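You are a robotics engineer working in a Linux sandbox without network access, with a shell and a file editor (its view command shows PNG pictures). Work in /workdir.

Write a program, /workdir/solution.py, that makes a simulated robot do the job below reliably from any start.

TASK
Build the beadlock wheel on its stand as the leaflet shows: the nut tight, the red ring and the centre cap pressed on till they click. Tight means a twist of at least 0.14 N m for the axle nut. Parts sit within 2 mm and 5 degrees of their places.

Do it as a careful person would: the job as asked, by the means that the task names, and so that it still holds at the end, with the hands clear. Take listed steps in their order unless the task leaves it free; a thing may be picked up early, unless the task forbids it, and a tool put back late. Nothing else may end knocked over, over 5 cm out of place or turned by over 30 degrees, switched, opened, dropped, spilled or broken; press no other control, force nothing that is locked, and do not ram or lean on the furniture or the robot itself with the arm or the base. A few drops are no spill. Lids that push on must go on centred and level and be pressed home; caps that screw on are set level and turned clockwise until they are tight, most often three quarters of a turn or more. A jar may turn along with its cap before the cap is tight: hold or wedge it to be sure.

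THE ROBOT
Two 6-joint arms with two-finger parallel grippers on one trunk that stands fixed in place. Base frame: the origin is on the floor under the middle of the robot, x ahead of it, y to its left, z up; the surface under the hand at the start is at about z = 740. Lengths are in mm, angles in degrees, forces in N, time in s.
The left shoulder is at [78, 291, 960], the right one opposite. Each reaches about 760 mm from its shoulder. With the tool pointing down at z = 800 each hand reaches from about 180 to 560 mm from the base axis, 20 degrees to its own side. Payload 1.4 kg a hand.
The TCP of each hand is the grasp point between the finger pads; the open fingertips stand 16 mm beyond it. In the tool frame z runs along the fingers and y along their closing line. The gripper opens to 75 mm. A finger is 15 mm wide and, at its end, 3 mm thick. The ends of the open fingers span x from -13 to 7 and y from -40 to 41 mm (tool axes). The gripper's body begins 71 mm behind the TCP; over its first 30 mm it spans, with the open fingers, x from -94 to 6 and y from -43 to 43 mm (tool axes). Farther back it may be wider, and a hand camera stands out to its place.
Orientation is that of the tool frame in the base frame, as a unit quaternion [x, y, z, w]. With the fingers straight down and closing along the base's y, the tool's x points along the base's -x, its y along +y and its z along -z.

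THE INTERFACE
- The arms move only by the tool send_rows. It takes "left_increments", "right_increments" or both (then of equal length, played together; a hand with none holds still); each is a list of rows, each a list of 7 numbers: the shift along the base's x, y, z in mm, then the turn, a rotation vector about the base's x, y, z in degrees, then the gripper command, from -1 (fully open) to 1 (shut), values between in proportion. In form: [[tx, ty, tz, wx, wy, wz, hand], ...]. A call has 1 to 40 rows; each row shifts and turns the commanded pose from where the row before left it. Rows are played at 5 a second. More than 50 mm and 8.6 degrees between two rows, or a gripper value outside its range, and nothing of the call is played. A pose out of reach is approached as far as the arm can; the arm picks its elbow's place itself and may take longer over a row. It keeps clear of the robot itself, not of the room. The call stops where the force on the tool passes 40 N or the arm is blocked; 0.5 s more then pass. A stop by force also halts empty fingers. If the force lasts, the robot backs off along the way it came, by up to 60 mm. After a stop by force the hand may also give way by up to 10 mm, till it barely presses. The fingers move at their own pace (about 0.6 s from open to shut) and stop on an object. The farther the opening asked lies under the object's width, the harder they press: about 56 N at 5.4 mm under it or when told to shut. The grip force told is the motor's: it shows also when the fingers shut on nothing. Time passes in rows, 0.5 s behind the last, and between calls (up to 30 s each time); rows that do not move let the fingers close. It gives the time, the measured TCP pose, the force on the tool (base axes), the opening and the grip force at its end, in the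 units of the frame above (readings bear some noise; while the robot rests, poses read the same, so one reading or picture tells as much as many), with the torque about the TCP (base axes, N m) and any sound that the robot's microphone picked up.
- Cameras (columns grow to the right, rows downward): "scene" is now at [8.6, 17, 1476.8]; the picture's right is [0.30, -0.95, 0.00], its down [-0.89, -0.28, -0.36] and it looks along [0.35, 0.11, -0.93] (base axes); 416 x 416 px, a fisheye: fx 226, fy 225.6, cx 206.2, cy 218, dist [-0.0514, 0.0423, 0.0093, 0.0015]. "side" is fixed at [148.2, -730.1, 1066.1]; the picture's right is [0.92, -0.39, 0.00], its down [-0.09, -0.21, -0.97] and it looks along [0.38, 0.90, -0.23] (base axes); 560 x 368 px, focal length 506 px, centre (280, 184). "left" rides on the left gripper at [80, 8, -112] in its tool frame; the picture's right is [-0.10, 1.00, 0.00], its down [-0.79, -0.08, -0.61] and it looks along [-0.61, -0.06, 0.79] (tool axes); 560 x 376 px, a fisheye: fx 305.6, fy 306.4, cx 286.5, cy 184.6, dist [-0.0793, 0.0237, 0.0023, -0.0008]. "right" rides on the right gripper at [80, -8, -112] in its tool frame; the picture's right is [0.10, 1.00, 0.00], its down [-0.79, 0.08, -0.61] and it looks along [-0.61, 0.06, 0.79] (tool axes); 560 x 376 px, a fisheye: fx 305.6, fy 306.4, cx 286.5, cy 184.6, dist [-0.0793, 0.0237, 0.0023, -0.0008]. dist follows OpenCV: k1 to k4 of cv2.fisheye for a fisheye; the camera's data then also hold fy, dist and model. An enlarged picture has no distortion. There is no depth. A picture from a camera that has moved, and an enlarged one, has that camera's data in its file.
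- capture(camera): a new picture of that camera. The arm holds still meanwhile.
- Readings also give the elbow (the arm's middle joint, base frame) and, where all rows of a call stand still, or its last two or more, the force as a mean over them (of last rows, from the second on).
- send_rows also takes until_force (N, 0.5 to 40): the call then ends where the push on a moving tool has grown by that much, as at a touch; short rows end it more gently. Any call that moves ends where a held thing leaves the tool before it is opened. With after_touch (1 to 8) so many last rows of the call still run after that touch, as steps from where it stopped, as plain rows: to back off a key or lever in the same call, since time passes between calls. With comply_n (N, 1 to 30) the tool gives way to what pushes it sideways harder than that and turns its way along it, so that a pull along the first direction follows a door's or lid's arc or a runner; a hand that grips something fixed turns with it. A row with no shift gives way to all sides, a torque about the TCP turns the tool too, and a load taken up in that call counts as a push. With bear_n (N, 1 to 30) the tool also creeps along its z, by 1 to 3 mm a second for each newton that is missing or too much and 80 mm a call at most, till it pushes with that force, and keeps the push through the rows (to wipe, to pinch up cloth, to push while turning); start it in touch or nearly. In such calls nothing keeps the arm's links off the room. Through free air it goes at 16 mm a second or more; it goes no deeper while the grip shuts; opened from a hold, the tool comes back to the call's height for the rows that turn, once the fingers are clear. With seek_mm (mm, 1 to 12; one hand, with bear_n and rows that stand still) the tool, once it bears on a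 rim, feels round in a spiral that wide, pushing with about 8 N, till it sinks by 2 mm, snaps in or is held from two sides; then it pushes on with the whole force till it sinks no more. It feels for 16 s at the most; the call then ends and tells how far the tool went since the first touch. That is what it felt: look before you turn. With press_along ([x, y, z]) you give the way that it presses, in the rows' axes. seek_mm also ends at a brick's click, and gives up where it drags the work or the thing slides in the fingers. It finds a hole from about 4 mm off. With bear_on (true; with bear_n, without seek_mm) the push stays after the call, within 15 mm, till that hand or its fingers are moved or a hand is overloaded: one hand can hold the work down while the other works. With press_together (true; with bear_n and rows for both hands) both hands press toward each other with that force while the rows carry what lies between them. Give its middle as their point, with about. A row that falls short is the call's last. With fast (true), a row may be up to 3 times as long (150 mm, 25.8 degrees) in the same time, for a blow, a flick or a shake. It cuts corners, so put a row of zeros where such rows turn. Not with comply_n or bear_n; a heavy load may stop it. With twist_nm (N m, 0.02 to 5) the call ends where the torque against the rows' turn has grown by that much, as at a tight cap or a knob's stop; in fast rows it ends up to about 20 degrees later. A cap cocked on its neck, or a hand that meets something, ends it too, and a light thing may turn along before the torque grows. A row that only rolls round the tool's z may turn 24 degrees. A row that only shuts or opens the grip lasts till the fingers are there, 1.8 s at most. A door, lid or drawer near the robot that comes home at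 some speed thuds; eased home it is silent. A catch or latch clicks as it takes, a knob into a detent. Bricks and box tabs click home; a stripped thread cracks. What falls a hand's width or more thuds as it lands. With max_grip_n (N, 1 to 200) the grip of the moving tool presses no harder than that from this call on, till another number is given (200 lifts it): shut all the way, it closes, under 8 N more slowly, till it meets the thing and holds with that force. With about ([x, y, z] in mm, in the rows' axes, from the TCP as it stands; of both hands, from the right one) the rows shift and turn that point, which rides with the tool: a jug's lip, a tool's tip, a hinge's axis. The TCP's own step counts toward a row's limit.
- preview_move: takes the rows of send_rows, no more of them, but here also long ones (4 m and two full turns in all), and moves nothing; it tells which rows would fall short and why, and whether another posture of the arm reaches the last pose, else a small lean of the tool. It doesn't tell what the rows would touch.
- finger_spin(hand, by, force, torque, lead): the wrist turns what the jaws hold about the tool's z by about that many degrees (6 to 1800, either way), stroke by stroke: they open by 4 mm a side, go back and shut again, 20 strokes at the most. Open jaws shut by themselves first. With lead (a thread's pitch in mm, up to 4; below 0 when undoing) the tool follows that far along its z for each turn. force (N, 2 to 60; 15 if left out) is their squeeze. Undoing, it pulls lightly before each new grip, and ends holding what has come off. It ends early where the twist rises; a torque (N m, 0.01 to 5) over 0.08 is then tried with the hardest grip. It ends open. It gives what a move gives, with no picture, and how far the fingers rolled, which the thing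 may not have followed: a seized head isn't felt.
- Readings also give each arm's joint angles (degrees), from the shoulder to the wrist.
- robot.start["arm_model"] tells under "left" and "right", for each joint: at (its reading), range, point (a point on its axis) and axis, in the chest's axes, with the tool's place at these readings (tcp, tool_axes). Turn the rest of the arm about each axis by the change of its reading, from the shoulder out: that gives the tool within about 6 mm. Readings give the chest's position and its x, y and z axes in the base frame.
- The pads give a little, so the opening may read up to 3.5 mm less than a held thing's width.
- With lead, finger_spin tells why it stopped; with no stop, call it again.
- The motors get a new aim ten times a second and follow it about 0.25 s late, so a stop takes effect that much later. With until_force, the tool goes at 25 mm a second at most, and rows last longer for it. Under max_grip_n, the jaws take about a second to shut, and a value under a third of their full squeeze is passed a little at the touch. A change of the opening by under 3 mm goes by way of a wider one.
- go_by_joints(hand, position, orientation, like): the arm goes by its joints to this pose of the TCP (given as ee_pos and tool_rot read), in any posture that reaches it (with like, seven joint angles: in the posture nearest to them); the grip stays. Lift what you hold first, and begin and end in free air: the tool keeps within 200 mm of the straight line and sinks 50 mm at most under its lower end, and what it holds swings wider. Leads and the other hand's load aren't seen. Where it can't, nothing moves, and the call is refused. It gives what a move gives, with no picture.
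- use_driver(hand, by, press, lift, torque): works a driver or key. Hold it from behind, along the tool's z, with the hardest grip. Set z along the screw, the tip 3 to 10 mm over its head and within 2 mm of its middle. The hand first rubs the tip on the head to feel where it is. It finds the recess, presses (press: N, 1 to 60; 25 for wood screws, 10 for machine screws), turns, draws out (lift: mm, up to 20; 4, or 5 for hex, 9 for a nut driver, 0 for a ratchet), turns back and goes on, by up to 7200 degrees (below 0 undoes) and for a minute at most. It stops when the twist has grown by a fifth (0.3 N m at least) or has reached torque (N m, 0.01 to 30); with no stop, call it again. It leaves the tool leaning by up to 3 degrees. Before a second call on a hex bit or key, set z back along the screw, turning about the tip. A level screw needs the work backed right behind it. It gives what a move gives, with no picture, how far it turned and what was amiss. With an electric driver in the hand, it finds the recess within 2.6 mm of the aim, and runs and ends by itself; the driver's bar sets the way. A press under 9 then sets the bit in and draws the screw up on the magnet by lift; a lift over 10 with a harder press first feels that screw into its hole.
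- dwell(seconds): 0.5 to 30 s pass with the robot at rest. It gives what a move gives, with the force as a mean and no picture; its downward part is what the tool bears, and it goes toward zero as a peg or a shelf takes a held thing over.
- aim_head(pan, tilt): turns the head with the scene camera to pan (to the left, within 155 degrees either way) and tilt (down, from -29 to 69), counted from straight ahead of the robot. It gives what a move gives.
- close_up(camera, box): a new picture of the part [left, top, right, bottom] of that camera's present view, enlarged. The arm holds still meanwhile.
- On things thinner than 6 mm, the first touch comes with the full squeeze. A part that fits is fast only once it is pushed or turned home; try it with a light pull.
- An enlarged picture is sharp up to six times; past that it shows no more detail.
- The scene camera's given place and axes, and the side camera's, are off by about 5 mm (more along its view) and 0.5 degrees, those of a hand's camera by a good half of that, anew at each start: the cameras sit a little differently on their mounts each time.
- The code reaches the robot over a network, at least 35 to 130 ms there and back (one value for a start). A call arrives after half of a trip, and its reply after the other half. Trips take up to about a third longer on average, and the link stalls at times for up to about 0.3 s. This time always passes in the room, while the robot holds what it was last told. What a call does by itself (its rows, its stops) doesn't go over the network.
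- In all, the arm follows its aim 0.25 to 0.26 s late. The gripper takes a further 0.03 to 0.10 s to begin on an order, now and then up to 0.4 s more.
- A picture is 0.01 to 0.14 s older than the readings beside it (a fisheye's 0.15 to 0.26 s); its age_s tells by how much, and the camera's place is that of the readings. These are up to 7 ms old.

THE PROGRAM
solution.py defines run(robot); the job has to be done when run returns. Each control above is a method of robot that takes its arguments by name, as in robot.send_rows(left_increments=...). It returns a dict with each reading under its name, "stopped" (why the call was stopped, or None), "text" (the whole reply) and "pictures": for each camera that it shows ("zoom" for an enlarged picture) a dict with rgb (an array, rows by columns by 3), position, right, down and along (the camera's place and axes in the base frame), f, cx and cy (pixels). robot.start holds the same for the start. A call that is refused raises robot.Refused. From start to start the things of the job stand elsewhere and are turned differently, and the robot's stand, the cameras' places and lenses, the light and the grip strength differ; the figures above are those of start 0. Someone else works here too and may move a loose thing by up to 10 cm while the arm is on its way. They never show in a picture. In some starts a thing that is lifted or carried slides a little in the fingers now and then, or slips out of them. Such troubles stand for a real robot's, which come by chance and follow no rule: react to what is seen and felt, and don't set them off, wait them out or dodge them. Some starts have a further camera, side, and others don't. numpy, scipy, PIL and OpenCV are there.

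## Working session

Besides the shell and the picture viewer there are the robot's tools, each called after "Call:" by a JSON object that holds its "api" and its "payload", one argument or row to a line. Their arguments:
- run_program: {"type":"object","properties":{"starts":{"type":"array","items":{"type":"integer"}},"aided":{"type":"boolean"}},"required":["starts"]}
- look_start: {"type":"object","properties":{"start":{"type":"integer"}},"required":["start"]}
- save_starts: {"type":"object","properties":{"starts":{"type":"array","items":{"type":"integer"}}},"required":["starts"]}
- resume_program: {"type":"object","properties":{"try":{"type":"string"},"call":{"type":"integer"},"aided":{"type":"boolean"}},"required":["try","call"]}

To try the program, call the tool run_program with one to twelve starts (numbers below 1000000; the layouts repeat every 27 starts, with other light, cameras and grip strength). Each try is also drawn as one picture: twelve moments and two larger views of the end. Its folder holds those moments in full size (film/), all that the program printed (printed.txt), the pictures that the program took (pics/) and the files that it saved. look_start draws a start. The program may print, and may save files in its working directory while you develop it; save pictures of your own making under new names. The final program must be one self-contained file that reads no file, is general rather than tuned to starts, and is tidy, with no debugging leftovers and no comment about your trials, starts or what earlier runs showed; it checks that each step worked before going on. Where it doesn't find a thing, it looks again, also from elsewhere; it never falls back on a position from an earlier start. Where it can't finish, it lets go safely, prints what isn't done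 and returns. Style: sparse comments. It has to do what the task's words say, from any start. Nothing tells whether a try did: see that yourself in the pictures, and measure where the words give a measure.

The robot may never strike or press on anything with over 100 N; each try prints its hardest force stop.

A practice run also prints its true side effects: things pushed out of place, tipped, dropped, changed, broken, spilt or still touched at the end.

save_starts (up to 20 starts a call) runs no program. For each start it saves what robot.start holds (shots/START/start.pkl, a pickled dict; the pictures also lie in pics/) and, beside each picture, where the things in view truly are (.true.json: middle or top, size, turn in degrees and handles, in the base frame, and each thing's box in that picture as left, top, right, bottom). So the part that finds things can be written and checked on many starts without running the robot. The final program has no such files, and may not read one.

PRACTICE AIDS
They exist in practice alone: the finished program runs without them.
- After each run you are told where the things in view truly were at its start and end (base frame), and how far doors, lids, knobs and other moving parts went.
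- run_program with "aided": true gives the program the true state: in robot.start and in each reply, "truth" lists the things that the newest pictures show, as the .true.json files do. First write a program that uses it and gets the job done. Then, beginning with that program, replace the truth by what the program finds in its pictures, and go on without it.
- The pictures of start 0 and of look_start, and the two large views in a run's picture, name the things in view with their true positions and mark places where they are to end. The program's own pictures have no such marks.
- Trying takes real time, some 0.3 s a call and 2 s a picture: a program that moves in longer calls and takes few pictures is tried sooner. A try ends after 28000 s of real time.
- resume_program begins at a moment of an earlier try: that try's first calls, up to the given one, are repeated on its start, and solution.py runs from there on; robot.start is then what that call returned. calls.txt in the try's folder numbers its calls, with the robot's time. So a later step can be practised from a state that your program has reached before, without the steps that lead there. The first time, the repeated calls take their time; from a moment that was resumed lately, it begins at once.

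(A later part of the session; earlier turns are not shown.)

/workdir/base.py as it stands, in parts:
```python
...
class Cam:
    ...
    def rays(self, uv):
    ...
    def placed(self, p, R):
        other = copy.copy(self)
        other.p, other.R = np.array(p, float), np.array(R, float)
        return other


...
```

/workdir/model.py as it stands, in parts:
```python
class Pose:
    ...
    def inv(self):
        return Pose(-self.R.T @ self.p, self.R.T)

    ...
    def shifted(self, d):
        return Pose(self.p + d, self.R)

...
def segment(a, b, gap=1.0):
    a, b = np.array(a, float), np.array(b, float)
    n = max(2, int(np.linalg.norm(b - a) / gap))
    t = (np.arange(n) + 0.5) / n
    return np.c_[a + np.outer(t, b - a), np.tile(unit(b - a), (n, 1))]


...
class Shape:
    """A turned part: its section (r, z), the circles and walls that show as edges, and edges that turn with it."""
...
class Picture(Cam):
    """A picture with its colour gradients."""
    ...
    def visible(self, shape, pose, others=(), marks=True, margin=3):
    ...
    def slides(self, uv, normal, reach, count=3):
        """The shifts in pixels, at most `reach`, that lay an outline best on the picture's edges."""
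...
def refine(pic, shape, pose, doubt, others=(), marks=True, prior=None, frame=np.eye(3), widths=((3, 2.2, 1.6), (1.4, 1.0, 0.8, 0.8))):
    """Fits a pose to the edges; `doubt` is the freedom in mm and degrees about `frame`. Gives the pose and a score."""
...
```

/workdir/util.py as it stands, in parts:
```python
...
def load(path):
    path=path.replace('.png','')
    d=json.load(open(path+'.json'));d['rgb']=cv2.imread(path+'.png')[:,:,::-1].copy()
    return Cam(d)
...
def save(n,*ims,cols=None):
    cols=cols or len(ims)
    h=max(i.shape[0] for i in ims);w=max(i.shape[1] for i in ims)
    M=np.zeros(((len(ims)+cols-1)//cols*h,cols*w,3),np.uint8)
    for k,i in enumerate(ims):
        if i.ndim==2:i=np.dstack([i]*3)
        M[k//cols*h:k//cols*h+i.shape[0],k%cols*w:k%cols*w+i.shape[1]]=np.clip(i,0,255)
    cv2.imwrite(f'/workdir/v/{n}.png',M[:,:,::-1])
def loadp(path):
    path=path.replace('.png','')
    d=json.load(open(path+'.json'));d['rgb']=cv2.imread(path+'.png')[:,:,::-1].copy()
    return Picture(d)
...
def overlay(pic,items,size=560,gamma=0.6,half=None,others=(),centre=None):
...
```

View /workdir/v/a.png

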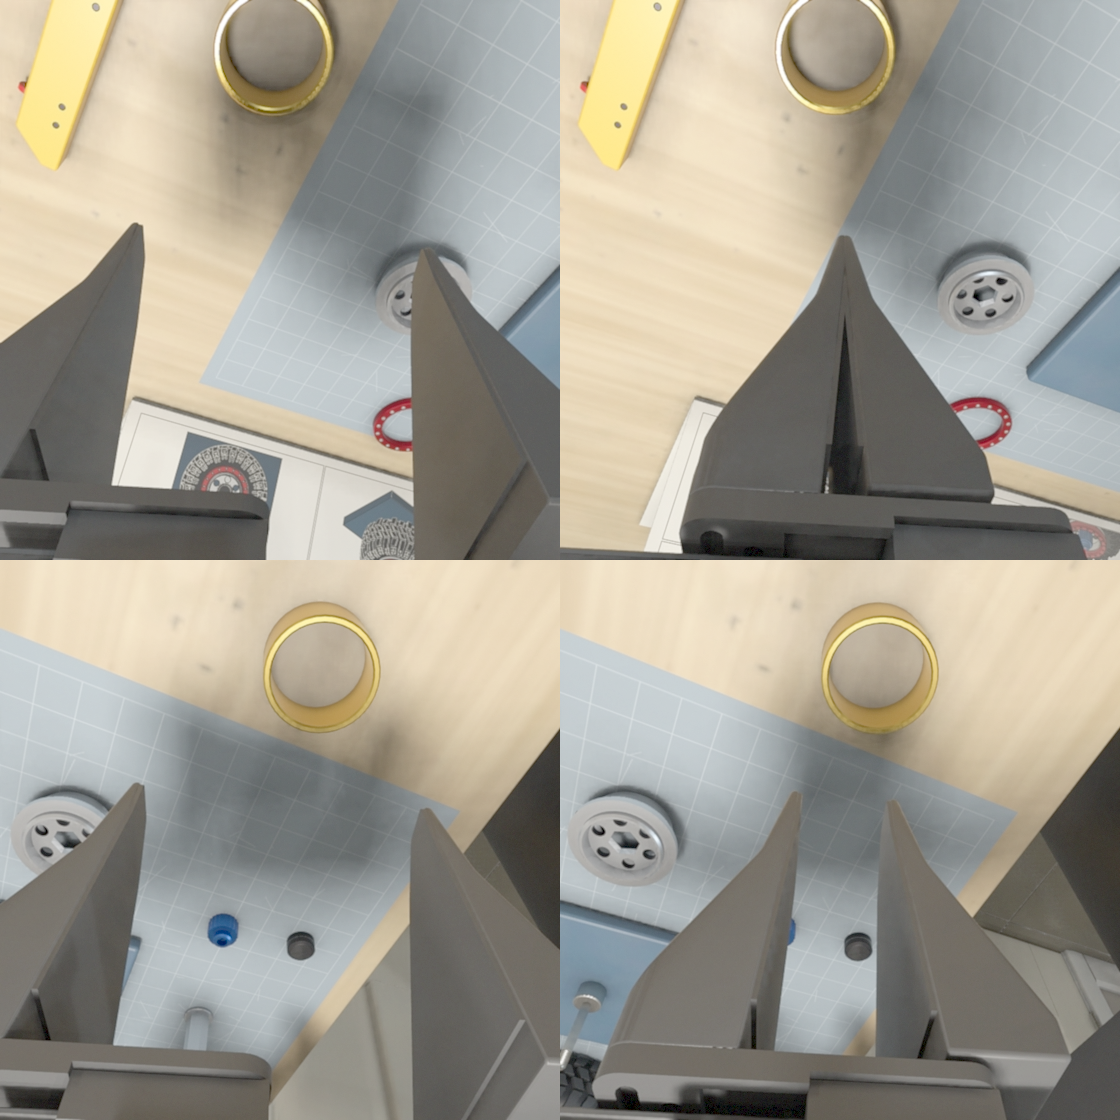

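```bash
cd /workdir && cat > t10.py <<'EOF'
from util import *
import pickle
from scipy.optimize import least_squares
st=pickle.load(open('shots/2/start.pkl','rb'))
T=Pose(st['right_ee_pos'],Rot.from_quat(st['right_tool_rot']).as_matrix());c0=Cam(st['pictures']['right'])
M=T.inv()@Pose(c0.p,c0.R)
P=[(loadp(f'runs/006_start2/pics/{f}_zoom'),g) for f,g in (('204',75),('213',75),('217',22.9))]
# silhouettes by threshold
def contour(c,seed):
    g=cv2.GaussianBlur(c.rgb.astype(np.float32).mean(2),(0,0),.6)
    g=cv2.resize(g,None,fx=4,fy=4,interpolation=cv2.INTER_CUBIC)
    m=(g<95).astype(np.uint8);m[400*4:]=0
    n,l=cv2.connectedComponents(m);m=(l==l[seed[1]*4,seed[0]*4]).astype(np.uint8)
    k=cv2.findContours(m,cv2.RETR_EXTERNAL,cv2.CHAIN_APPROX_NONE)[0][0]
    return (cv2.approxPolyDP(k,2.0,True)[:,0]+.5)/4-.5
for (c,g),seeds in zip(P,([(110,300)],[(110,300),(440,310)],[(210,320),(345,310)])):
  for s in seeds:
    k=contour(c,s);cc=c.placed(M.p,M.R);d=cc.rays(k)
    print(g,s,c.f)
    sgn=-1 if s[0]<280 else 1
    for q,r in zip(k,d):
        if q[1]>390 or q[0]<2 or q[0]>557: continue
        a=M.p+r*(sgn*g/2-M.p[1])/r[1]
        n=np.array([1,0,.1]);b=M.p+r*(6.7-M.p@n)/(r@n)
        print('  ',q,a,b-[0,sgn*g/2,0])
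EOF
python t10.py
```

```text
75 (110, 300) [547.4 547.4]
   [141.62 225.12] [  5.19 -37.5   16.2 ] [ 5.06 -0.05 16.43]
   [135.62 222.38] [  9.4  -37.5   10.08] [ 4.92 -1.93 17.84]
   [131.12 224.12] [ 11.39 -37.5    5.6 ] [ 5.05 -2.81 16.49]
   [ 89.38 273.62] [ 19.19 -37.5  -27.16] [  7.83  -5.69 -11.28]
   [ 82.88 280.38] [ 20.26 -37.5  -30.88] [  8.14  -6.17 -14.4 ]
   [136.62 325.62] [-18.21 -37.5    2.77] [  9.68   8.62 -29.83]
   [143.62 266.12] [ -7.18 -37.5   15.3 ] [ 7.29  5.04 -5.85]
   [144.12 252.12] [ -3.68 -37.5   16.98] [6.59 3.73 1.13]
   [142.38 226.62] [  4.33 -37.5   16.93] [ 5.15  0.33 15.54]
75 (110, 300) [547.4 547.4]
   [496.12 248.62] [ 112.94  -37.5  -170.57] [ 4.59 98.03 21.1 ]
   [486.12 259.88] [ 115.54  -37.5  -171.99] [ 5.38 92.47 13.15]
   [479.88 268.38] [ 117.4   -37.5  -172.79] [ 5.93 88.96  7.68]
   [478.62 269.38] [ 117.72  -37.5  -173.02] [ 6.   88.42  7.03]
   [477.62 268.12] [ 117.79  -37.5  -173.43] [ 5.93 88.37  7.71]
   [475.62 267.88] [ 118.14  -37.5  -174.01] [ 5.92 87.85  7.76]
   [469.88 269.12] [ 119.36  -37.5  -175.53] [ 6.02 86.    6.75]
   [466.88 267.12] [ 119.77  -37.5  -176.66] [ 5.92 85.52  7.77]
   [465.88 263.38] [ 119.61  -37.5  -177.38] [ 5.71 85.91  9.95]
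   [462.38 261.12] [ 120.1   -37.5  -178.74] [ 5.59 85.31 11.13]
   [462.88 257.88] [ 119.68  -37.5  -178.95] [ 5.38 86.05 13.16]
   [462.12 256.88] [ 119.73  -37.5  -179.31] [ 5.33 86.01 13.75]
   [455.88 258.38] [ 121.22  -37.5  -181.23] [ 5.45 83.93 12.48]
   [454.62 255.12] [ 121.17  -37.5  -182.06] [ 5.26 84.14 14.45]
   [446.88 255.12] [ 122.96  -37.5  -184.9 ] [ 5.3  81.88 14.03]
   [443.12 253.38] [ 123.7   -37.5  -186.59] [ 5.21 81.09 14.94]
   [442.38 254.12] [ 123.97  -37.5  -186.79] [ 5.26 80.74 14.42]
   [441.38 253.88] [ 124.19  -37.5  -187.22] [ 5.25 80.49 14.52]
   [440.62 252.88] [ 124.28  -37.5  -187.66] [ 5.19 80.44 15.12]
   [440.62 251.12] [ 124.08  -37.5  -187.89] [ 5.08 80.73 16.24]
   [441.62 250.12] [ 123.72  -37.5  -187.61] [ 5.01 81.2  16.95]
   [441.12 248.88] [ 123.71  -37.5  -187.98] [ 4.93 81.26 17.74]
   [442.88 247.88] [ 123.16  -37.5  -187.4 ] [ 4.85 81.96 18.5 ]
   [443.88 246.38] [ 122.75  -37.5  -187.19] [ 4.74 82.52 19.56]
   [443.62 245.12] [ 122.68  -37.5  -187.46] [ 4.66 82.67 20.39]
   [436.88 241.38] [ 123.97  -37.5  -190.79] [ 4.44 81.29 22.56]
   [430.62 239.12] [ 125.4   -37.5  -193.94] [ 4.33 79.78 23.75]
   [425.88 234.38] [ 126.2   -37.5  -196.94] [ 4.02 79.13 26.85]
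   [425.12 235.12] [ 126.51  -37.5  -197.21] [ 4.07 78.77 26.26]
   [422.88 234.88] [ 127.15  -37.5  -198.4 ] [ 4.07 78.12 26.3 ]
   [417.88 232.62] [ 128.43  -37.5  -201.44] [ 3.94 76.94 27.61]
   [417.62 228.38] [ 127.98  -37.5  -202.26] [ 3.62 77.57 30.76]
   [421.12 215.12] [ 125.26  -37.5  -202.39] [ 2.54 81.11 41.65]
   [418.38 206.38] [ 124.98  -37.5  -205.36] [ 1.79 81.92 49.14]
   [420.88 204.12] [ 123.96  -37.5  -204.27] [ 1.56 83.27 51.43]
   [421.12 202.12] [ 123.63  -37.5  -204.45] [ 1.37 83.79 53.34]
   [416.88 200.88] [ 124.74  -37.5  -207.15] [ 1.28 82.54 54.16]
   [414.38 198.62] [ 125.22  -37.5  -209.06] [ 1.09 82.12 56.12]
   [414.62 193.38] [ 124.45  -37.5  -209.79] [ 0.56 83.36 61.4 ]
   [413.38 189.38] [ 124.31  -37.5  -211.27] [ 0.15 83.8  65.46]
   [408.62 182.88] [ 124.95  -37.5  -215.61] [-0.51 83.49 72.11]
   [406.38 176.38] [ 124.79  -37.5  -218.41] [-1.24 84.17 79.44]
   [398.62 164.38] [ 125.73  -37.5  -226.8 ] [-2.68 84.   93.81]
   [396.12 164.12] [ 126.61  -37.5  -228.99] [-2.68 83.   93.82]
   [389.12 161.12] [ 128.88  -37.5  -236.1 ] [-3.   80.77 97.02]
   [386.12 162.12] [ 130.3   -37.5  -238.88] [-2.82 79.25 95.25]
   [380.12 162.12] [ 133.02  -37.5  -245.32] [-2.75 76.71 94.47]
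   [376.12 164.88] [ 135.46  -37.5  -249.29] [-2.33 74.45 90.29]
   [374.62 164.62] [ 136.2   -37.5  -251.18] [-2.34 73.88 90.43]
   [370.12 166.12] [ 138.93  -37.5  -256.55] [-2.09 71.74 87.93]
   [367.12 165.88] [ 140.66  -37.5  -260.74] [-2.09 70.57 87.88]
   [367.12 167.88] [ 141.02  -37.5  -260.16] [-1.83 70.21 85.34]
   [366.38 168.62] [ 141.61  -37.5  -261.01] [-1.73 69.78 84.31]
   [366.88 169.88] [ 141.53  -37.5  -259.95] [-1.58 69.76 82.82]
   [363.88 173.62] [ 144.11  -37.5  -263.17] [-1.1  67.95 77.95]
   [363.38 171.12] [ 143.98  -37.5  -264.65] [-1.39 68.16 80.89]
   [365.62 168.38] [ 142.03  -37.5  -262.15] [-1.75 69.52 84.53]
   [362.62 165.88] [ 143.5   -37.5  -267.36] [-2.03 68.75 87.33]
   [364.12 163.88] [ 142.16  -37.5  -265.69] [-2.31 69.71 90.1 ]
   [365.88 163.12] [ 140.92  -37.5  -263.32] [-2.43 70.57 91.31]
   [365.38 162.12] [ 141.05  -37.5  -264.34] [-2.56 70.55 92.57]
   [361.88 164.12] [ 143.67  -37.5  -269.06] [-2.25 68.75 89.5 ]
   [358.12 163.88] [ 146.23  -37.5  -275.26] [-2.24 67.27 89.36]
   [355.88 167.62] [ 148.62  -37.5  -277.9 ] [-1.73 65.76 84.32]
   [354.12 167.12] [ 149.88  -37.5  -281.21] [-1.77 65.14 84.74]
   [346.88 174.88] [ 157.69  -37.5  -292.61] [-0.76 61.26 74.64]
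   [341.88 176.38] [ 163.    -37.5  -303.13] [-0.54 59.2  72.41]
   [341.38 177.12] [ 163.7   -37.5  -304.01] [-0.45 58.93 71.52]
   [339.62 176.62] [ 165.52  -37.5  -308.47] [-0.49 58.34 71.89]
   [334.88 178.12] [ 171.53  -37.5  -320.35] [-0.27 56.43 69.74]
   [332.62 177.88] [ 174.43  -37.5  -326.97] [-0.28 55.63 69.78]
   [330.62 174.88] [ 176.52  -37.5  -334.64] [-0.59 55.18 72.91]
   [326.62 174.38] [ 182.46  -37.5  -348.44] [-0.61 53.74 73.06]
   [327.62 173.12] [ 180.58  -37.5  -345.59] [-0.76 54.22 74.58]
   [334.38 171.88] [ 170.76  -37.5  -324.73] [-0.98 56.88 76.76]
   [344.88 167.62] [ 158.09  -37.5  -299.77] [-1.6  61.42 83.03]
   [351.38 163.88] [ 151.46  -37.5  -287.55] [-2.15 64.54 88.53]
   [353.88 163.38] [ 149.33  -37.5  -282.96] [-2.25 65.62 89.49]
   [354.88 161.38] [ 148.16  -37.5  -281.81] [-2.52 66.35 92.24]
   [359.62 157.88] [ 144.01  -37.5  -274.67] [-3.06 68.93 97.61]
   [361.12 155.38] [ 142.51  -37.5  -272.99] [ -3.43  70.03 101.34]
   [364.62 152.12] [ 139.65  -37.5  -268.45] [ -3.96  72.18 106.57]
   [371.38 141.62] [ 133.85  -37.5  -261.65] [ -5.73  77.65 124.3 ]
   [371.62 140.38] [ 133.49  -37.5  -261.65] [ -5.95  78.09 126.48]
   [364.62 149.88] [ 139.23  -37.5  -269.13] [ -4.3   72.65 109.96]
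   [358.12 156.38] [ 144.77  -37.5  -277.7 ] [-3.25 68.56 99.51]
   [344.38 165.12] [ 158.05  -37.5  -301.91] [-1.91 61.56 86.09]
   [341.62 164.88] [ 160.78  -37.5  -308.54] [-1.91 60.5  86.08]
   [343.88 162.12] [ 157.9   -37.5  -304.28] [-2.29 61.77 89.88]
   [348.88 159.88] [ 152.77  -37.5  -294.09] [-2.65 64.13 93.48]
   [354.62 155.62] [ 147.2   -37.5  -284.25] [ -3.31  67.21 100.09]
   [361.62 147.38] [ 140.64  -37.5  -274.69] [ -4.64  71.84 113.38]
   [363.62 142.12] [ 138.37  -37.5  -273.08] [ -5.52  73.9  122.19]
   [362.12 142.12] [ 139.31  -37.5  -275.53] [ -5.49  73.2  121.94]
   [359.62 143.88] [ 141.28  -37.5  -279.21] [ -5.17  71.67 118.66]
   [358.62 140.38] [ 141.26  -37.5  -282.13] [ -5.73  71.96 124.31]
   [356.12 140.38] [ 143.    -37.5  -286.72] [ -5.69  70.79 123.9 ]
   [356.88 135.12] [ 141.4   -37.5  -287.13] [ -6.62  72.3  133.19]
   [360.38 127.12] [ 137.45  -37.5  -283.42] [ -8.21  76.   149.08]
   [364.62 111.62] [ 131.81  -37.5  -281.05] [-11.78  83.01 184.83]
   [365.62 105.88] [ 130.11  -37.5  -281.19] [-13.32  85.7  200.17]
   [365.12  95.12] [ 128.21  -37.5  -285.53] [-16.51  89.85 232.1 ]
   [364.12 104.88] [ 130.73  -37.5  -284.11] [-13.55  85.17 202.5 ]
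   [360.88 114.88] [ 134.65  -37.5  -286.62] [-10.9   79.8  175.97]
   [353.12 127.12] [ 142.42  -37.5  -297.46] [ -8.06  72.31 147.65]
   [344.38 135.12] [ 151.45  -37.5  -314.35] [ -6.4   66.33 131.  ]
   [327.38 139.12] [ 172.48  -37.5  -366.09] [ -5.43  57.83 121.3 ]
   [324.12 136.38] [ 176.88  -37.5  -381.51] [ -5.84  56.71 125.38]
   [322.88 137.12] [ 179.2   -37.5  -386.69] [ -5.69  56.05 123.91]
   [321.12 136.88] [ 182.25  -37.5  -395.24] [ -5.7   55.29 124.04]
   [318.88 134.12] [ 185.77  -37.5  -408.86] [ -6.14  54.58 128.37]
   [314.38 133.62] [ 195.34  -37.5  -435.74] [ -6.15  52.57 128.47]
   [312.62 132.12] [ 199.15  -37.5  -448.74] [ -6.38  51.91 130.8 ]
   [307.12 131.12] [ 214.45  -37.5  -492.8 ] [ -6.46  49.47 131.62]
   [305.88 129.62] [ 218.1   -37.5  -505.96] [ -6.71  49.02 134.08]
   [302.62 130.62] [ 230.36  -37.5  -537.91] [ -6.47  47.44 131.72]
   [299.38 129.62] [ 244.2  -37.5 -578.7] [ -6.59  46.01 132.93]
   [295.38 132.62] [ 266.56  -37.5  -632.82] [ -6.    44.03 126.99]
   [289.12 134.12] [ 313.95  -37.5  -757.86] [ -5.64  41.19 123.41]
   [284.12 130.38] [ 372.09  -37.5  -931.92] [ -6.2   39.06 128.97]
   [277.88 120.12] [  513.27   -37.5  -1391.26] [ -7.98  36.31 146.76]
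   [275.38 111.88] [  632.3    -37.5  -1814.71] [ -9.63  35.08 163.29]
   [274.88 105.38] [  677.8    -37.5  -2022.03] [-11.1   34.79 178.  ]
   [273.88 103.62] [  760.85   -37.5  -2307.54] [-11.5   34.25 181.98]
   [273.88 100.38] [  773.59   -37.5  -2390.2 ] [-12.31  34.21 190.1 ]
   [275.88  93.38] [  641.04   -37.5  -2033.32] [-14.26  35.26 209.58]
   [281.38  83.12] [  428.08   -37.5  -1384.05] [-17.63  38.63 243.34]
   [275.62  91.38] [  662.29   -37.5  -2129.33] [-14.83  35.1  215.31]
   [271.38 100.88] [ 1118.77   -37.5  -3508.91] [-12.12  32.87 188.18]
   [269.38 109.12] [ 1560.87   -37.5  -4730.28] [-10.1   32.04 168.05]
   [268.88 119.12] [ 1516.47   -37.5  -4353.78] [ -8.    32.05 146.97]
   [269.38 126.12] [ 1247.6   -37.5 -3435.5] [ -6.69  32.44 133.93]
   [271.38 134.88] [  864.87   -37.5  -2249.65] [ -5.23  33.47 119.33]
   [276.38 145.88] [  542.79   -37.5  -1307.69] [ -3.63  35.63 103.29]
   [282.62 154.12] [ 395.05  -37.5  -896.11] [-2.57 38.07 92.73]
   [282.38 155.62] [ 398.92  -37.5  -899.88] [-2.37 37.96 90.73]
   [280.62 155.38] [ 429.42  -37.5  -975.52] [-2.38 37.28 90.84]
   [278.12 152.12] [  486.13   -37.5  -1130.4 ] [-2.78 36.33 94.83]
   [274.88 149.62] [  595.88   -37.5  -1419.4 ] [-3.08 35.04 97.81]
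   [270.62 143.38] [  901.01   -37.5  -2253.36] [ -3.91  33.28 106.11]
   [266.38 133.88] [ 2408.17   -37.5  -6468.16] [ -5.32  31.31 120.17]
   [263.88 126.38] [-11429.37    -37.5   32505.12] [ -6.55  29.98 132.51]
   [263.62 123.12] [-5617.47   -37.5  16309.47] [ -7.14  29.75 138.36]
   [265.38 134.62] [  3760.49    -37.5  -10116.34] [ -5.18  30.9  118.8 ]
   [268.38 142.88] [ 1256.14   -37.5  -3183.65] [ -3.95  32.35 106.53]
   [273.62 151.38] [  651.32   -37.5  -1546.6 ] [-2.83 34.56 95.26]
   [279.88 159.12] [ 443.38  -37.5  -993.56] [-1.9  36.97 85.96]
   [275.62 162.88] [  552.82   -37.5  -1236.36] [-1.39 35.38 80.87]
   [271.88 164.88] [  720.5   -37.5 -1618. ] [-1.11 34.01 78.08]
   [266.88 164.12] [ 1316.24   -37.5  -3022.09] [-1.14 32.18 78.41]
   [254.88 166.38] [-987.28  -37.5  2359.77] [-0.75 27.93 74.51]
   [250.12 164.12] [-519.29  -37.5  1287.49] [-0.96 26.15 76.58]
   [246.38 163.38] [-368.02  -37.5   936.05] [-1.   24.77 77.04]
   [243.88 164.12] [-307.25  -37.5   789.63] [-0.89 23.93 75.9 ]
   [238.12 162.88] [-210.09  -37.5   565.54] [-0.97 21.81 76.72]
   [227.12 159.12] [-114.21  -37.5   347.24] [-1.29 17.6  79.89]
   [214.12 152.38] [-57.33 -37.5  221.18] [-1.96 12.22 86.61]
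   [207.88 151.38] [-41.36 -37.5  182.94] [-2.01  9.83 87.12]
   [202.88 149.12] [-30.23 -37.5  158.13] [-2.24  7.7  89.37]
   [195.12 147.38] [-17.15 -37.5  127.16] [-2.37  4.62 90.67]
   [195.12 148.12] [-17.5  -37.5  127.16] [-2.27  4.74 89.71]
   [193.12 147.88] [-14.69 -37.5  120.3 ] [-2.28  3.98 89.78]
   [188.38 151.12] [-10.21 -37.5  105.42] [-1.81  2.82 85.14]
   [182.12 151.38] [ -3.55 -37.5   88.53] [-1.71  0.67 84.11]
   [179.38 153.62] [ -1.71 -37.5   81.81] [-1.41  0.11 81.08]
   [178.12 155.88] [ -1.36 -37.5   78.84] [-1.13  0.09 78.3 ]
   [183.38 160.38] [ -8.31 -37.5   91.38] [-0.67  2.63 73.74]
   [176.38 160.38] [ -1.35 -37.5   74.74] [-0.6   0.28 73.01]
   [174.12 167.38] [ -1.77 -37.5   69.6 ] [ 0.17  0.72 65.28]
   [174.62 169.38] [ -2.92 -37.5   70.54] [ 0.37  1.21 63.28]
   [171.88 177.38] [ -3.19 -37.5   64.49] [ 1.18  1.6  55.2 ]
   [172.88 183.62] [ -6.28 -37.5   66.16] [ 1.75  2.83 49.55]
   [171.88 184.88] [ -5.78 -37.5   64.08] [ 1.86  2.7  48.35]
   [171.62 191.88] [ -7.98 -37.5   63.18] [ 2.47  3.6  42.34]
   [177.12 196.12] [-15.26 -37.5   74.67] [ 2.77  5.75 39.26]
   [176.62 197.12] [-15.08 -37.5   73.49] [ 2.86  5.73 38.42]
   [171.62 196.88] [ -9.74 -37.5   62.9 ] [ 2.87  4.27 38.26]
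   [171.12 204.12] [-11.81 -37.5   61.48] [ 3.44  5.04 32.61]
   [172.12 206.88] [-13.83 -37.5   63.33] [ 3.64  5.65 30.63]
   [170.88 209.12] [-13.33 -37.5   60.69] [ 3.81  5.58 28.91]
   [170.62 214.62] [-15.05 -37.5   59.87] [ 4.2   6.15 25.  ]
   [171.38 218.12] [-17.12 -37.5   61.15] [ 4.43  6.74 22.66]
   [169.12 226.62] [-17.76 -37.5   56.21] [ 5.    7.07 16.98]
   [172.88 230.12] [-23.32 -37.5   63.52] [ 5.2   8.38 14.99]
   [168.88 230.12] [-18.75 -37.5   55.51] [ 5.22  7.37 14.78]
   [166.62 231.12] [-16.71 -37.5   51.25] [ 5.3   6.91 14.04]
   [162.88 240.62] [-16.15 -37.5   44.06] [5.87 6.95 8.25]
   [160.38 242.88] [-14.46 -37.5   39.81] [6.01 6.58 6.86]
   [158.62 242.38] [-12.65 -37.5   37.11] [5.99 6.11 7.06]
   [157.12 243.38] [-11.6  -37.5   34.76] [6.06 5.85 6.43]
   [155.62 246.38] [-11.21 -37.5   32.34] [6.23 5.8  4.71]
   [155.88 248.38] [-12.05 -37.5   32.55] [6.34 6.06 3.63]
   [155.12 249.62] [-11.77 -37.5   31.38] [6.41 6.01 2.93]
   [155.12 254.62] [-13.34 -37.5   31.  ] [6.67 6.51 0.31]
   [163.38 258.62] [-22.89 -37.5   43.63] [ 6.84  8.77 -1.38]
   [163.88 259.88] [-23.88 -37.5   44.4 ] [ 6.9   8.99 -1.99]
   [154.12 258.38] [-13.6  -37.5   29.29] [ 6.86  6.64 -1.64]
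   [152.62 263.62] [-13.88 -37.5   26.81] [ 7.13  6.79 -4.3 ]
   [151.88 264.12] [-13.37 -37.5   25.75] [ 7.16  6.67 -4.57]
   [150.62 263.88] [-12.2 -37.5  24.1] [ 7.15  6.37 -4.5 ]
   [149.12 261.38] [-10.19 -37.5   22.35] [ 7.03  5.8  -3.34]
   [147.12 261.38] [ -8.57 -37.5   19.85] [ 7.04  5.35 -3.42]
   [144.38 226.12] [  3.18 -37.5   19.25] [ 5.1   0.76 15.95]
   [143.88 224.88] [  3.83 -37.5   18.77] [ 5.03  0.48 16.71]
   [141.12 224.38] [  5.69 -37.5   15.7 ] [ 5.01 -0.28 16.87]
   [137.88 222.12] [  8.19 -37.5   12.4 ] [ 4.89 -1.4  18.12]
   [135.12 222.12] [  9.73 -37.5    9.6 ] [ 4.9  -2.09 17.97]
   [132.62 223.38] [ 10.78 -37.5    7.07] [ 5.   -2.54 17.04]
   [114.88 243.62] [ 14.88 -37.5   -9.27] [ 6.27 -4.02  4.35]
   [110.88 241.88] [ 16.94 -37.5  -11.97] [ 6.19 -5.19  5.11]
   [108.12 238.38] [ 18.73 -37.5  -13.57] [ 6.01 -6.32  6.92]
   [100.62 234.12] [ 22.31 -37.5  -18.  ] [ 5.8  -8.71  8.96]
   [ 98.38 233.88] [ 23.13 -37.5  -19.32] [ 5.8  -9.28  8.99]
   [ 92.88 230.12] [ 25.57 -37.5  -22.16] [  5.61 -11.17  10.89]
   [ 84.62 227.12] [ 28.51 -37.5  -26.24] [  5.48 -13.63  12.24]
   [ 72.38 224.62] [ 32.08 -37.5  -31.74] [  5.39 -16.99  13.1 ]
   [ 62.38 224.38] [ 34.41 -37.5  -35.83] [  5.43 -19.39  12.74]
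   [ 48.38 226.62] [ 36.94 -37.5  -41.06] [  5.63 -22.2   10.72]
   [ 38.38 231.12] [ 38.2  -37.5  -44.56] [  5.93 -23.57   7.68]
   [ 34.12 234.38] [ 38.54 -37.5  -46.04] [  6.13 -23.87   5.69]
   [ 29.88 239.38] [ 38.65 -37.5  -47.57] [  6.42 -23.81   2.83]
< truncated lines 233-1302 >
   [272.62 147.88] [-315.64   11.45  897.13] [ -3.29 -14.81  99.94]
   [269.88 145.38] [-477.92   11.45 1327.13] [ -3.61 -15.95 103.11]
   [264.62 135.12] [-3967.6     11.45 10856.62] [ -5.09 -18.35 117.87]
   [260.88 118.88] [  938.03    11.45 -2638.71] [ -7.89 -20.65 145.91]
   [261.62 135.12] [ 1888.29    11.45 -5006.09] [ -5.04 -19.62 117.41]
   [263.12 138.88] [ 13577.96     11.45 -35979.04] [ -4.48 -18.86 111.77]
   [262.12 137.62] [ 2825.79    11.45 -7451.27] [ -4.66 -19.32 113.55]
   [261.38 137.88] [ 1877.36    11.45 -4908.63] [ -4.61 -19.62 113.05]
   [261.12 140.62] [ 1866.8     11.45 -4814.4 ] [ -4.18 -19.62 108.83]
   [260.12 141.62] [ 1335.01    11.45 -3397.03] [ -4.02 -19.99 107.2 ]
   [253.12 142.12] [  465.6     11.45 -1115.88] [ -3.85 -22.79 105.48]
   [250.12 147.88] [ 394.51   11.45 -906.9 ] [ -3.   -23.65  96.96]
   [242.12 155.38] [ 284.01   11.45 -607.6 ] [ -1.92 -26.21  86.18]
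   [239.88 160.38] [ 270.19   11.45 -562.74] [ -1.28 -26.69  79.83]
   [237.62 162.62] [ 255.23   11.45 -522.54] [ -1.   -27.33  76.95]
   [231.12 162.62] [ 218.1    11.45 -434.74] [ -0.93 -29.63  76.25]
   [230.88 165.62] [ 219.5    11.45 -433.44] [ -0.58 -29.47  72.83]
   [227.88 171.62] [ 211.62   11.45 -406.62] [  0.1  -30.02  66.05]
   [227.38 176.62] [ 213.45   11.45 -403.89] [  0.61 -29.79  60.88]
   [231.62 180.38] [ 236.42   11.45 -448.91] [  0.94 -28.13  57.57]
   [227.12 181.12] [ 215.89   11.45 -403.22] [  1.06 -29.53  56.45]
   [226.12 183.62] [ 213.79   11.45 -395.41] [  1.3  -29.67  53.99]
   [224.88 184.12] [ 209.43   11.45 -385.43] [  1.36 -30.02  53.41]
   [224.88 199.88] [ 221.06   11.45 -390.01] [  2.73 -28.92  39.69]
   [223.12 206.88] [ 219.24   11.45 -378.11] [  3.3  -28.97  34.03]
   [221.12 209.88] [ 213.84   11.45 -364.36] [  3.54 -29.35  31.62]
   [221.12 211.88] [ 215.22   11.45 -364.8 ] [  3.69 -29.22  30.14]
   [223.12 212.88] [ 223.71   11.45 -379.72] [  3.75 -28.6   29.53]
   [227.38 204.12] [ 235.89   11.45 -413.91] [  3.05 -27.91  36.46]
   [229.38 202.12] [ 244.65   11.45 -433.86] [  2.88 -27.44  38.19]
   [225.62 213.38] [ 235.25   11.45 -400.84] [  3.77 -27.86  29.33]
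   [226.88 216.38] [ 244.21   11.45 -413.79] [  3.98 -27.34  27.24]
   [225.12 216.88] [ 235.79   11.45 -397.54] [  4.02 -27.8   26.77]
   [223.88 218.38] [ 231.21   11.45 -387.3 ] [  4.14 -28.06  25.64]
   [214.12 243.38] [ 211.9    11.45 -327.99] [  5.78 -29.19   9.16]
   [218.38 247.12] [ 229.63   11.45 -353.68] [  5.98 -27.93   7.22]
   [217.62 247.88] [ 227.18   11.45 -348.96] [  6.02 -28.08   6.76]
   [212.38 247.38] [ 208.89   11.45 -319.59] [  6.02 -29.4    6.79]
   [208.12 258.62] [ 203.2    11.45 -301.49] [  6.65 -29.79   0.51]
   [201.62 271.38] [ 193.87   11.45 -278.3 ] [  7.31 -30.58  -6.1 ]
   [201.88 272.62] [ 195.     11.45 -279.16] [  7.37 -30.46  -6.69]
   [204.12 274.12] [ 200.98   11.45 -286.94] [  7.43 -29.87  -7.31]
   [201.12 274.12] [ 194.05   11.45 -276.77] [  7.44 -30.54  -7.42]
   [199.38 275.12] [ 190.8    11.45 -271.38] [  7.5  -30.88  -7.95]
   [196.88 280.62] [ 188.2    11.45 -264.27] [  7.76 -31.13 -10.56]
   [196.38 279.62] [ 186.83   11.45 -262.9 ] [  7.71 -31.29 -10.13]
   [198.38 275.38] [ 188.9    11.45 -268.45] [  7.51 -31.09  -8.11]
   [198.12 273.62] [ 187.66   11.45 -267.71] [  7.43 -31.24  -7.3 ]
   [190.88 271.88] [ 174.61   11.45 -249.47] [  7.38 -32.97  -6.75]
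   [187.38 273.12] [ 170.06   11.45 -242.09] [  7.45 -33.67  -7.47]
   [185.12 274.88] [ 167.68   11.45 -237.72] [  7.54 -34.06  -8.37]
   [180.62 274.62] [ 162.23   11.45 -229.86] [  7.54 -35.07  -8.42]
   [171.88 277.38] [ 154.19   11.45 -216.95] [  7.7  -36.78 -10.  ]
   [169.88 276.38] [ 152.18   11.45 -214.44] [  7.66 -37.29  -9.62]
   [166.88 277.12] [ 149.89   11.45 -210.81] [  7.71 -37.88 -10.07]
   [165.88 278.12] [ 149.33   11.45 -209.62] [  7.76 -38.02 -10.55]
   [162.38 278.62] [ 146.81   11.45 -205.79] [  7.79 -38.74 -10.9 ]
   [157.38 286.38] [ 144.99   11.45 -200.46] [  8.14 -39.19 -14.44]
   [157.38 288.62] [ 145.47   11.45 -200.35] [  8.24 -39.02 -15.38]
   [155.88 289.88] [ 144.72   11.45 -198.9 ] [  8.3  -39.23 -15.95]
   [154.62 287.88] [ 143.5    11.45 -197.87] [  8.22 -39.65 -15.16]
   [156.62 285.12] [ 144.23   11.45 -199.82] [  8.09 -39.45 -13.93]
   [157.62 279.12] [ 143.64   11.45 -201.05] [  7.83 -39.72 -11.29]
   [157.12 278.12] [ 143.1    11.45 -200.63] [  7.79 -39.91 -10.87]
   [153.38 278.62] [ 140.87   11.45 -197.23] [  7.82 -40.67 -11.22]
   [150.88 277.88] [ 139.26   11.45 -195.16] [  7.8  -41.26 -10.98]
   [148.62 279.12] [ 138.24   11.45 -193.29] [  7.86 -41.63 -11.61]
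   [143.12 276.88] [ 134.99   11.45 -189.29] [  7.78 -43.   -10.81]
   [139.38 278.62] [ 133.51   11.45 -186.63] [  7.87 -43.64 -11.72]
   [138.62 279.62] [ 133.33   11.45 -186.08] [  7.92 -43.7  -12.18]
   [139.12 280.38] [ 133.69   11.45 -186.37] [  7.95 -43.53 -12.49]
   [150.12 286.12] [ 140.41   11.45 -194.14] [  8.16 -40.73 -14.58]
   [139.38 284.62] [ 134.52   11.45 -186.32] [  8.13 -43.09 -14.3 ]
   [132.12 282.38] [ 130.96   11.45 -181.91] [  8.06 -44.81 -13.59]
   [128.62 279.38] [ 129.1    11.45 -180.07] [  7.94 -45.83 -12.42]
   [129.88 277.88] [ 129.36   11.45 -180.84] [  7.87 -45.71 -11.72]
   [127.38 268.38] [ 127.     11.45 -179.93] [  7.45 -47.22  -7.53]
   [125.12 266.62] [ 125.95   11.45 -178.82] [  7.38 -47.9   -6.8 ]
   [122.88 258.12] [ 123.99   11.45 -178.07] [  6.98 -49.35  -2.8 ]
   [117.88 251.12] [ 121.5    11.45 -175.96] [  6.65 -51.32   0.52]
   [112.38 245.12] [ 119.19   11.45 -173.75] [  6.36 -53.35   3.43]
   [109.12 243.12] [ 118.11   11.45 -172.46] [  6.26 -54.37   4.36]
   [106.88 239.88] [ 117.16   11.45 -171.69] [  6.1  -55.34   6.03]
   [ 98.12 234.12] [ 114.53   11.45 -168.6 ] [  5.82 -58.25   8.84]
   [ 96.12 233.88] [ 114.09   11.45 -167.9 ] [  5.81 -58.75   8.88]
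   [ 87.88 229.12] [ 112.     11.45 -165.34] [  5.58 -61.47  11.22]
   [ 73.88 225.12] [ 109.28   11.45 -161.38] [  5.41 -65.49  12.88]
   [ 60.12 224.38] [ 107.26   11.45 -157.92] [  5.44 -68.87  12.63]
   [ 50.12 225.38] [ 106.09   11.45 -155.63] [  5.55 -71.    11.54]
   [ 39.12 229.12] [ 105.13   11.45 -153.26] [  5.82 -72.76   8.84]
   [ 34.12 232.12] [ 104.83   11.45 -152.21] [  6.01 -73.28   6.93]
   [ 29.12 236.38] [ 104.63   11.45 -151.15] [  6.26 -73.52   4.39]
   [ 26.88 240.62] [ 104.71   11.45 -150.61] [  6.5  -73.17   2.04]
   [ 29.12 240.62] [ 104.94   11.45 -150.99] [  6.49 -72.68   2.14]
   [ 44.62 236.12] [ 106.31   11.45 -154.07] [  6.18 -70.14   5.22]
   [ 64.38 236.12] [ 108.88   11.45 -158.46] [  6.09 -65.69   6.12]
   [ 75.88 239.12] [ 110.92   11.45 -161.34] [  6.2  -62.57   5.01]
   [ 86.62 243.88] [ 113.29   11.45 -164.3 ] [  6.4  -59.38   2.95]
   [ 95.88 250.12] [ 115.83   11.45 -167.08] [  6.69 -56.38   0.1 ]
   [102.12 255.88] [ 117.91   11.45 -169.09] [  6.95 -54.21  -2.53]
   [106.12 260.62] [ 119.47   11.45 -170.42] [  7.17 -52.72  -4.69]
   [110.62 268.12] [ 121.61   11.45 -171.91] [  7.5  -50.84  -8.04]
   [113.88 277.12] [ 123.73   11.45 -172.88] [  7.9  -49.14 -11.95]
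   [115.88 286.12] [ 125.56   11.45 -173.34] [  8.27 -47.78 -15.71]
   [115.88 293.12] [ 126.51   11.45 -172.99] [  8.55 -47.08 -18.55]
   [114.88 299.88] [ 127.1    11.45 -172.2 ] [  8.82 -46.62 -21.21]
   [116.38 302.88] [ 128.02   11.45 -172.73] [  8.93 -46.05 -22.3 ]
   [129.12 306.12] [ 133.42   11.45 -178.99] [  9.01 -43.28 -23.15]
   [134.38 305.88] [ 135.73   11.45 -182.05] [  8.99 -42.28 -22.9 ]
   [136.12 307.88] [ 136.9    11.45 -183.03] [  9.06 -41.78 -23.59]
   [145.62 311.88] [ 142.7    11.45 -189.32] [  9.18 -39.63 -24.79]
   [146.62 311.62] [ 143.24   11.45 -190.08] [  9.17 -39.45 -24.67]
   [148.62 308.88] [ 143.93   11.45 -191.78] [  9.06 -39.26 -23.61]
   [149.12 313.38] [ 145.12   11.45 -191.94] [  9.22 -38.84 -25.24]
   [153.88 313.38] [ 148.28   11.45 -195.92] [  9.21 -37.92 -25.11]
   [155.12 315.38] [ 149.59   11.45 -196.93] [  9.28 -37.55 -25.79]
   [168.62 319.12] [ 161.93   11.45 -210.99] [  9.38 -34.71 -26.76]
   [169.12 320.12] [ 162.7    11.45 -211.56] [  9.41 -34.55 -27.1 ]
   [167.12 320.88] [ 160.91   11.45 -209.09] [  9.44 -34.89 -27.42]
   [160.62 317.88] [ 154.38   11.45 -202.08] [  9.35 -36.32 -26.53]
   [155.12 316.38] [ 149.8    11.45 -196.88] [  9.31 -37.48 -26.15]
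   [152.88 316.38] [ 148.21   11.45 -194.89] [  9.32 -37.91 -26.21]
   [150.38 318.38] [ 146.93   11.45 -192.69] [  9.4  -38.25 -26.98]
   [149.12 321.38] [ 146.72   11.45 -191.52] [  9.51 -38.29 -28.06]
   [160.38 321.62] [ 155.05   11.45 -201.64] [  9.49 -36.13 -27.85]
   [162.12 322.88] [ 156.83   11.45 -203.39] [  9.52 -35.72 -28.24]
   [165.38 322.62] [ 159.69   11.45 -206.97] [  9.51 -35.12 -28.07]
   [165.38 323.62] [ 159.95   11.45 -206.92] [  9.54 -35.06 -28.42]
   [150.88 340.38] [ 151.83   11.45 -191.92] [ 10.13 -36.74 -34.26]
   [132.12 359.88] [ 143.75   11.45 -177.8 ] [ 10.74 -38.83 -40.45]
   [119.88 371.38] [ 139.48   11.45 -170.74] [ 11.08 -40.15 -43.82]
   [110.38 368.12] [ 134.93   11.45 -166.75] [ 11.01 -41.94 -43.13]
   [ 94.62 364.62] [ 128.91   11.45 -161.16] [ 10.95 -44.79 -42.49]
   [ 79.88 359.88] [ 124.16   11.45 -156.98] [ 10.85 -47.6  -41.48]
   [ 74.12 359.12] [ 122.65   11.45 -155.49] [ 10.84 -48.62 -41.38]
   [ 69.12 357.12] [ 121.29   11.45 -154.34] [ 10.79 -49.62 -40.93]
   [ 62.88 356.12] [ 119.83   11.45 -152.93] [ 10.78 -50.74 -40.78]
   [ 59.12 354.38] [ 118.89   11.45 -152.18] [ 10.74 -51.52 -40.36]
   [ 30.38 347.12] [ 113.33   11.45 -147.07] [ 10.59 -57.01 -38.89]
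   [ 28.88 346.12] [ 113.03   11.45 -146.86] [ 10.56 -57.37 -38.64]
   [  7.12 340.12] [ 109.73   11.45 -143.89] [ 10.44 -61.66 -37.35]
   [103.88 381.12] [ 134.22   11.45 -163.53] [ 11.36 -42.12 -46.62]
   [108.12 382.88] [ 136.11   11.45 -165.05] [ 11.4  -41.32 -46.99]
   [106.62 385.12] [ 135.83   11.45 -164.35] [ 11.46 -41.42 -47.57]
   [104.38 385.38] [ 134.99   11.45 -163.49] [ 11.47 -41.76 -47.67]
   [ 70.88 376.88] [ 123.74   11.45 -153.84] [ 11.31 -47.69 -46.12]
   [ 69.12 377.38] [ 123.37   11.45 -153.4 ] [ 11.33 -47.92 -46.28]
   [ 71.12 378.88] [ 124.01   11.45 -153.81] [ 11.36 -47.49 -46.62]
   [ 71.12 380.12] [ 124.14   11.45 -153.75] [ 11.39 -47.39 -46.93]
   [ 68.62 381.38] [ 123.66   11.45 -153.09] [ 11.43 -47.68 -47.29]
   [ 65.38 379.38] [ 122.69   11.45 -152.43] [ 11.38 -48.35 -46.84]
   [ 62.38 378.88] [ 121.97   11.45 -151.78] [ 11.38 -48.87 -46.77]
   [ 60.12 375.88] [ 121.18   11.45 -151.43] [ 11.31 -49.47 -46.06]
   [ 56.12 375.88] [ 120.33   11.45 -150.58] [ 11.31 -50.1  -46.13]
   [ 56.62 373.38] [ 120.2    11.45 -150.8 ] [ 11.25 -50.23 -45.48]
   [ 54.38 372.38] [ 119.65   11.45 -150.38] [ 11.23 -50.68 -45.27]
   [ 36.38 368.12] [ 115.99   11.45 -147.21] [ 11.15 -53.92 -44.49]
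   [ 34.88 367.12] [ 115.66   11.45 -146.99] [ 11.13 -54.26 -44.26]
   [ 13.62 361.12] [ 112.08   11.45 -143.98] [ 11.01 -58.24 -43.07]
   [  2.88 360.12] [ 110.65   11.45 -142.58] [ 11.   -60.06 -43.01]
   [  3.88 361.38] [ 110.86   11.45 -142.66] [ 11.03 -59.76 -43.32]
   [  2.38 363.88] [ 110.85   11.45 -142.38] [ 11.1  -59.72 -44.  ]
   [227.12 385.88] [ 522.03   11.45 -538.11] [ 11.27 -21.63 -45.67]
   [233.12 380.88] [ 732.15   11.45 -752.94] [ 11.13 -20.71 -44.25]
   [234.62 377.88] [ 808.96   11.45 -836.42] [ 11.04 -20.5  -43.42]
   [235.88 370.62] [ 850.15   11.45 -897.74] [ 10.84 -20.41 -41.4 ]
   [237.12 368.38] [  944.67    11.45 -1001.61] [ 10.77 -20.23 -40.74]
   [237.38 361.12] [ 900.9    11.45 -978.95] [ 10.56 -20.32 -38.65]
   [234.88 356.38] [ 691.43   11.45 -768.46] [ 10.43 -20.86 -37.29]
   [233.12 356.62] [ 612.34   11.45 -682.76] [ 10.44 -21.17 -37.4 ]
   [232.38 355.88] [ 581.12   11.45 -650.64] [ 10.42 -21.32 -37.2 ]
   [232.88 346.62] [ 563.74   11.45 -649.76] [ 10.13 -21.43 -34.34]
   [235.12 331.12] [ 584.08   11.45 -705.39] [  9.62 -21.34 -29.19]
   [236.38 329.62] [ 629.09   11.45 -762.17] [  9.56 -21.13 -28.64]
   [237.12 330.88] [ 671.79   11.45 -809.66] [  9.61 -20.95 -29.05]
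   [240.62 332.62] [  955.07    11.45 -1137.97] [  9.66 -20.24 -29.56]
   [242.62 332.12] [ 1253.8     11.45 -1491.49] [  9.63 -19.86 -29.34]
   [249.12 323.38] [-61056.31     11.45  74226.48] [  9.31 -18.72 -26.1 ]
   [249.62 324.62] [-9257.38    11.45 11190.9 ] [  9.35 -18.6  -26.53]
   [247.62 330.38] [ 7957.12    11.45 -9441.94] [  9.56 -18.91 -28.61]
   [247.88 332.12] [ 14627.79     11.45 -17233.48] [  9.62 -18.83 -29.2 ]
   [250.88 332.12] [-2554.49    11.45  2991.1 ] [  9.61 -18.24 -29.13]
   [251.88 333.88] [-1746.75    11.45  2026.46] [  9.67 -18.02 -29.7 ]
   [253.12 334.12] [-1278.24    11.45  1477.09] [  9.68 -17.78 -29.75]
   [255.88 333.38] [-797.61   11.45  918.37] [  9.64 -17.25 -29.43]
   [260.12 334.12] [-481.51   11.45  546.2 ] [  9.66 -16.41 -29.57]
   [261.12 332.88] [-440.51   11.45  501.12] [  9.61 -16.22 -29.12]
   [262.88 333.38] [-377.23   11.45  425.85] [  9.62 -15.87 -29.25]
   [264.38 332.38] [-335.69   11.45  378.98] [  9.59 -15.58 -28.86]
   [265.62 332.62] [-305.35   11.45  342.88] [  9.59 -15.33 -28.92]
   [268.12 335.88] [-254.74   11.45  278.71] [  9.7  -14.82 -29.96]
   [272.12 337.12] [-198.55   11.45  211.99] [  9.73 -14.04 -30.29]
   [273.62 338.62] [-181.87   11.45  191.04] [  9.78 -13.74 -30.75]
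   [279.88 330.12] [-130.95   11.45  140.3 ] [  9.47 -12.5  -27.67]
   [279.88 328.38] [-131.04   11.45  142.05] [  9.4  -12.5  -27.05]
   [282.88 326.12] [-112.44   11.45  121.79] [  9.32 -11.89 -26.16]
   [282.88 328.88] [-112.43   11.45  119.4 ] [  9.41 -11.89 -27.15]
   [280.12 333.38] [-129.12   11.45  135.15] [  9.58 -12.46 -28.8 ]
   [278.12 339.12] [-142.73   11.45  145.58] [  9.78 -12.86 -30.81]
   [278.62 339.88] [-139.04   11.45  140.65] [  9.8  -12.76 -31.05]
   [281.62 339.88] [-119.53   11.45  118.33] [  9.8  -12.17 -30.97]
   [284.12 338.38] [-105.71   11.45  103.71] [  9.74 -11.68 -30.41]
   [288.62 340.62] [-85.17  11.45  78.5 ] [  9.81 -10.81 -31.05]
   [291.12 340.38] [-75.57  11.45  67.72] [  9.79 -10.31 -30.9 ]
   [292.62 341.12] [-70.38  11.45  61.32] [  9.81 -10.02 -31.12]
   [294.12 340.12] [-65.41  11.45  56.27] [  9.77  -9.72 -30.74]
   [295.38 341.88] [-61.7   11.45  50.98] [  9.83  -9.49 -31.3 ]
   [303.62 340.62] [-40.51  11.45  27.56] [  9.77  -7.85 -30.67]
   [305.62 341.88] [-36.43  11.45  22.29] [  9.8   -7.47 -31.04]
   [307.62 339.38] [-32.25  11.45  18.74] [  9.72  -7.03 -30.15]
   [306.88 337.88] [-33.54  11.45  20.94] [  9.67  -7.16 -29.66]
   [297.12 334.62] [-56.02  11.45  48.76] [  9.58  -9.07 -28.79]
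   [296.88 333.62] [-56.64  11.45  50.08] [  9.54  -9.11 -28.45]
   [299.88 333.88] [-48.65  11.45  40.58] [  9.55  -8.51 -28.46]
   [308.12 336.62] [-31.03  11.45  18.64] [  9.62  -6.89 -29.19]
   [309.88 336.38] [-27.82  11.45  15.05] [  9.61  -6.53 -29.06]
   [312.62 333.88] [-22.91  11.45  10.48] [  9.51  -5.93 -28.12]
   [315.62 334.12] [-18.29  11.45   4.97] [  9.51  -5.33 -28.13]
   [313.62 337.38] [-21.68  11.45   7.5 ] [  9.63  -5.8  -29.31]
   [316.12 339.12] [-18.09  11.45   2.61] [  9.68  -5.33 -29.85]
```

```bash
cd /workdir && cat > t10.py <<'EOF'
from util import *
import pickle
FO=np.array([(8.14,6.17,-14.4),(7.83,5.69,-11.28),(5.05,2.81,16.49),(4.92,1.93,17.84),(5.06,0.05,16.43),(-3.68,0,16.98),(-7.18,0,15.3),(-18.21,0,2.77)])
def fingers(gap,FO):
    out=[]
    for s in (-1,1):
        c=(FO+[0,gap/2,0])*[1,s,1]
        out+=[segment(a,b,0.5) for a,b in zip(c[:-1],c[1:])]
    return Shape([(0,0),(1,0),(1,1)],[],marks=np.vstack(out))
def fit(pic,gap,M,FO):
    pic=pic.placed(M.p,M.R);sh=fingers(gap,FO);pose=Pose([0,0,0]);best=(pose,0)
    _,uv,n=pic.visible(sh,pose)
    for s in pic.slides(uv,n,9*pic.f[0]/150):
        t=pose.shifted(M.R@np.r_[s*150/pic.f[0],0])
        best=max(best,refine(pic,sh,t,[4,4,4,.2,.2,.2],widths=((5,4,3),(3,2.2,1.6),(1.4,1,.8,.8))),key=lambda b:b[1])
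    return best,pic,sh
out=[];ims=[]
for s in range(27):
    st=pickle.load(open(f'shots/{s}/start.pkl','rb'))
    for side in('left','right'):
        T=Pose(st[side+'_ee_pos'],Rot.from_quat(st[side+'_tool_rot']).as_matrix());c=Picture(st['pictures'][side])
        M=T.inv()@Pose(c.p,c.R)
        (p,sc),pic,sh=fit(c,st[side+'_finger_gap'],M,FO)
        out.append([*p.p,sc])
        if s<3: ims.append(overlay(pic,[(sh,p)],400))
out=np.array(out);print(out[:12].T)
for k in(0,1):
  o=out[k::2];o=o[o[:,3]>.4];print(len(o),o.mean(0),o.std(0))
st=pickle.load(open('shots/2/start.pkl','rb'))
T=Pose(st['right_ee_pos'],Rot.from_quat(st['right_tool_rot']).as_matrix());c0=Cam(st['pictures']['right']);M=T.inv()@Pose(c0.p,c0.R)
for f,g in (('204',75),('213',75),('217',22.9)):
    (p,sc),pic,sh=fit(loadp(f'runs/006_start2/pics/{f}_zoom'),g,M,FO);print(p.p,sc);ims.append(overlay(pic,[(sh,p)],400))
save('a',*ims,cols=3)
EOF
python t10.py
```

```text
[[ 1.28  0.42 -1.32 -2.83 -3.69  0.49  1.23 -0.32  3.29  4.53  0.09  1.6 ]
 [-1.15 -0.98  1.39  1.95 -1.24 -0.13 -2.98 -3.85 -0.76 -1.95  1.07 -0.71]
 [-7.09 -3.55  0.02  2.72 -1.54 -1.38 -4.26 -3.11 -4.13 -7.6  -3.23  0.21]
 [ 0.85  0.87  0.95  0.94  0.65  0.94  0.83  0.88  0.84  0.92  0.83  0.91]]
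27 [ 0.95 -0.31 -2.4   0.86] [1.83 1.88 2.74 0.06]
27 [ 0.18 -0.77 -2.28  0.88] [2.85 1.6  3.14 0.06]
[ 0.35  0.14 -0.54] 0.8329522716611443
[-0.25  0.25  0.69] 0.8861063856941656
[ 0.27  0.19 -0.04] 0.5946969631971465
```

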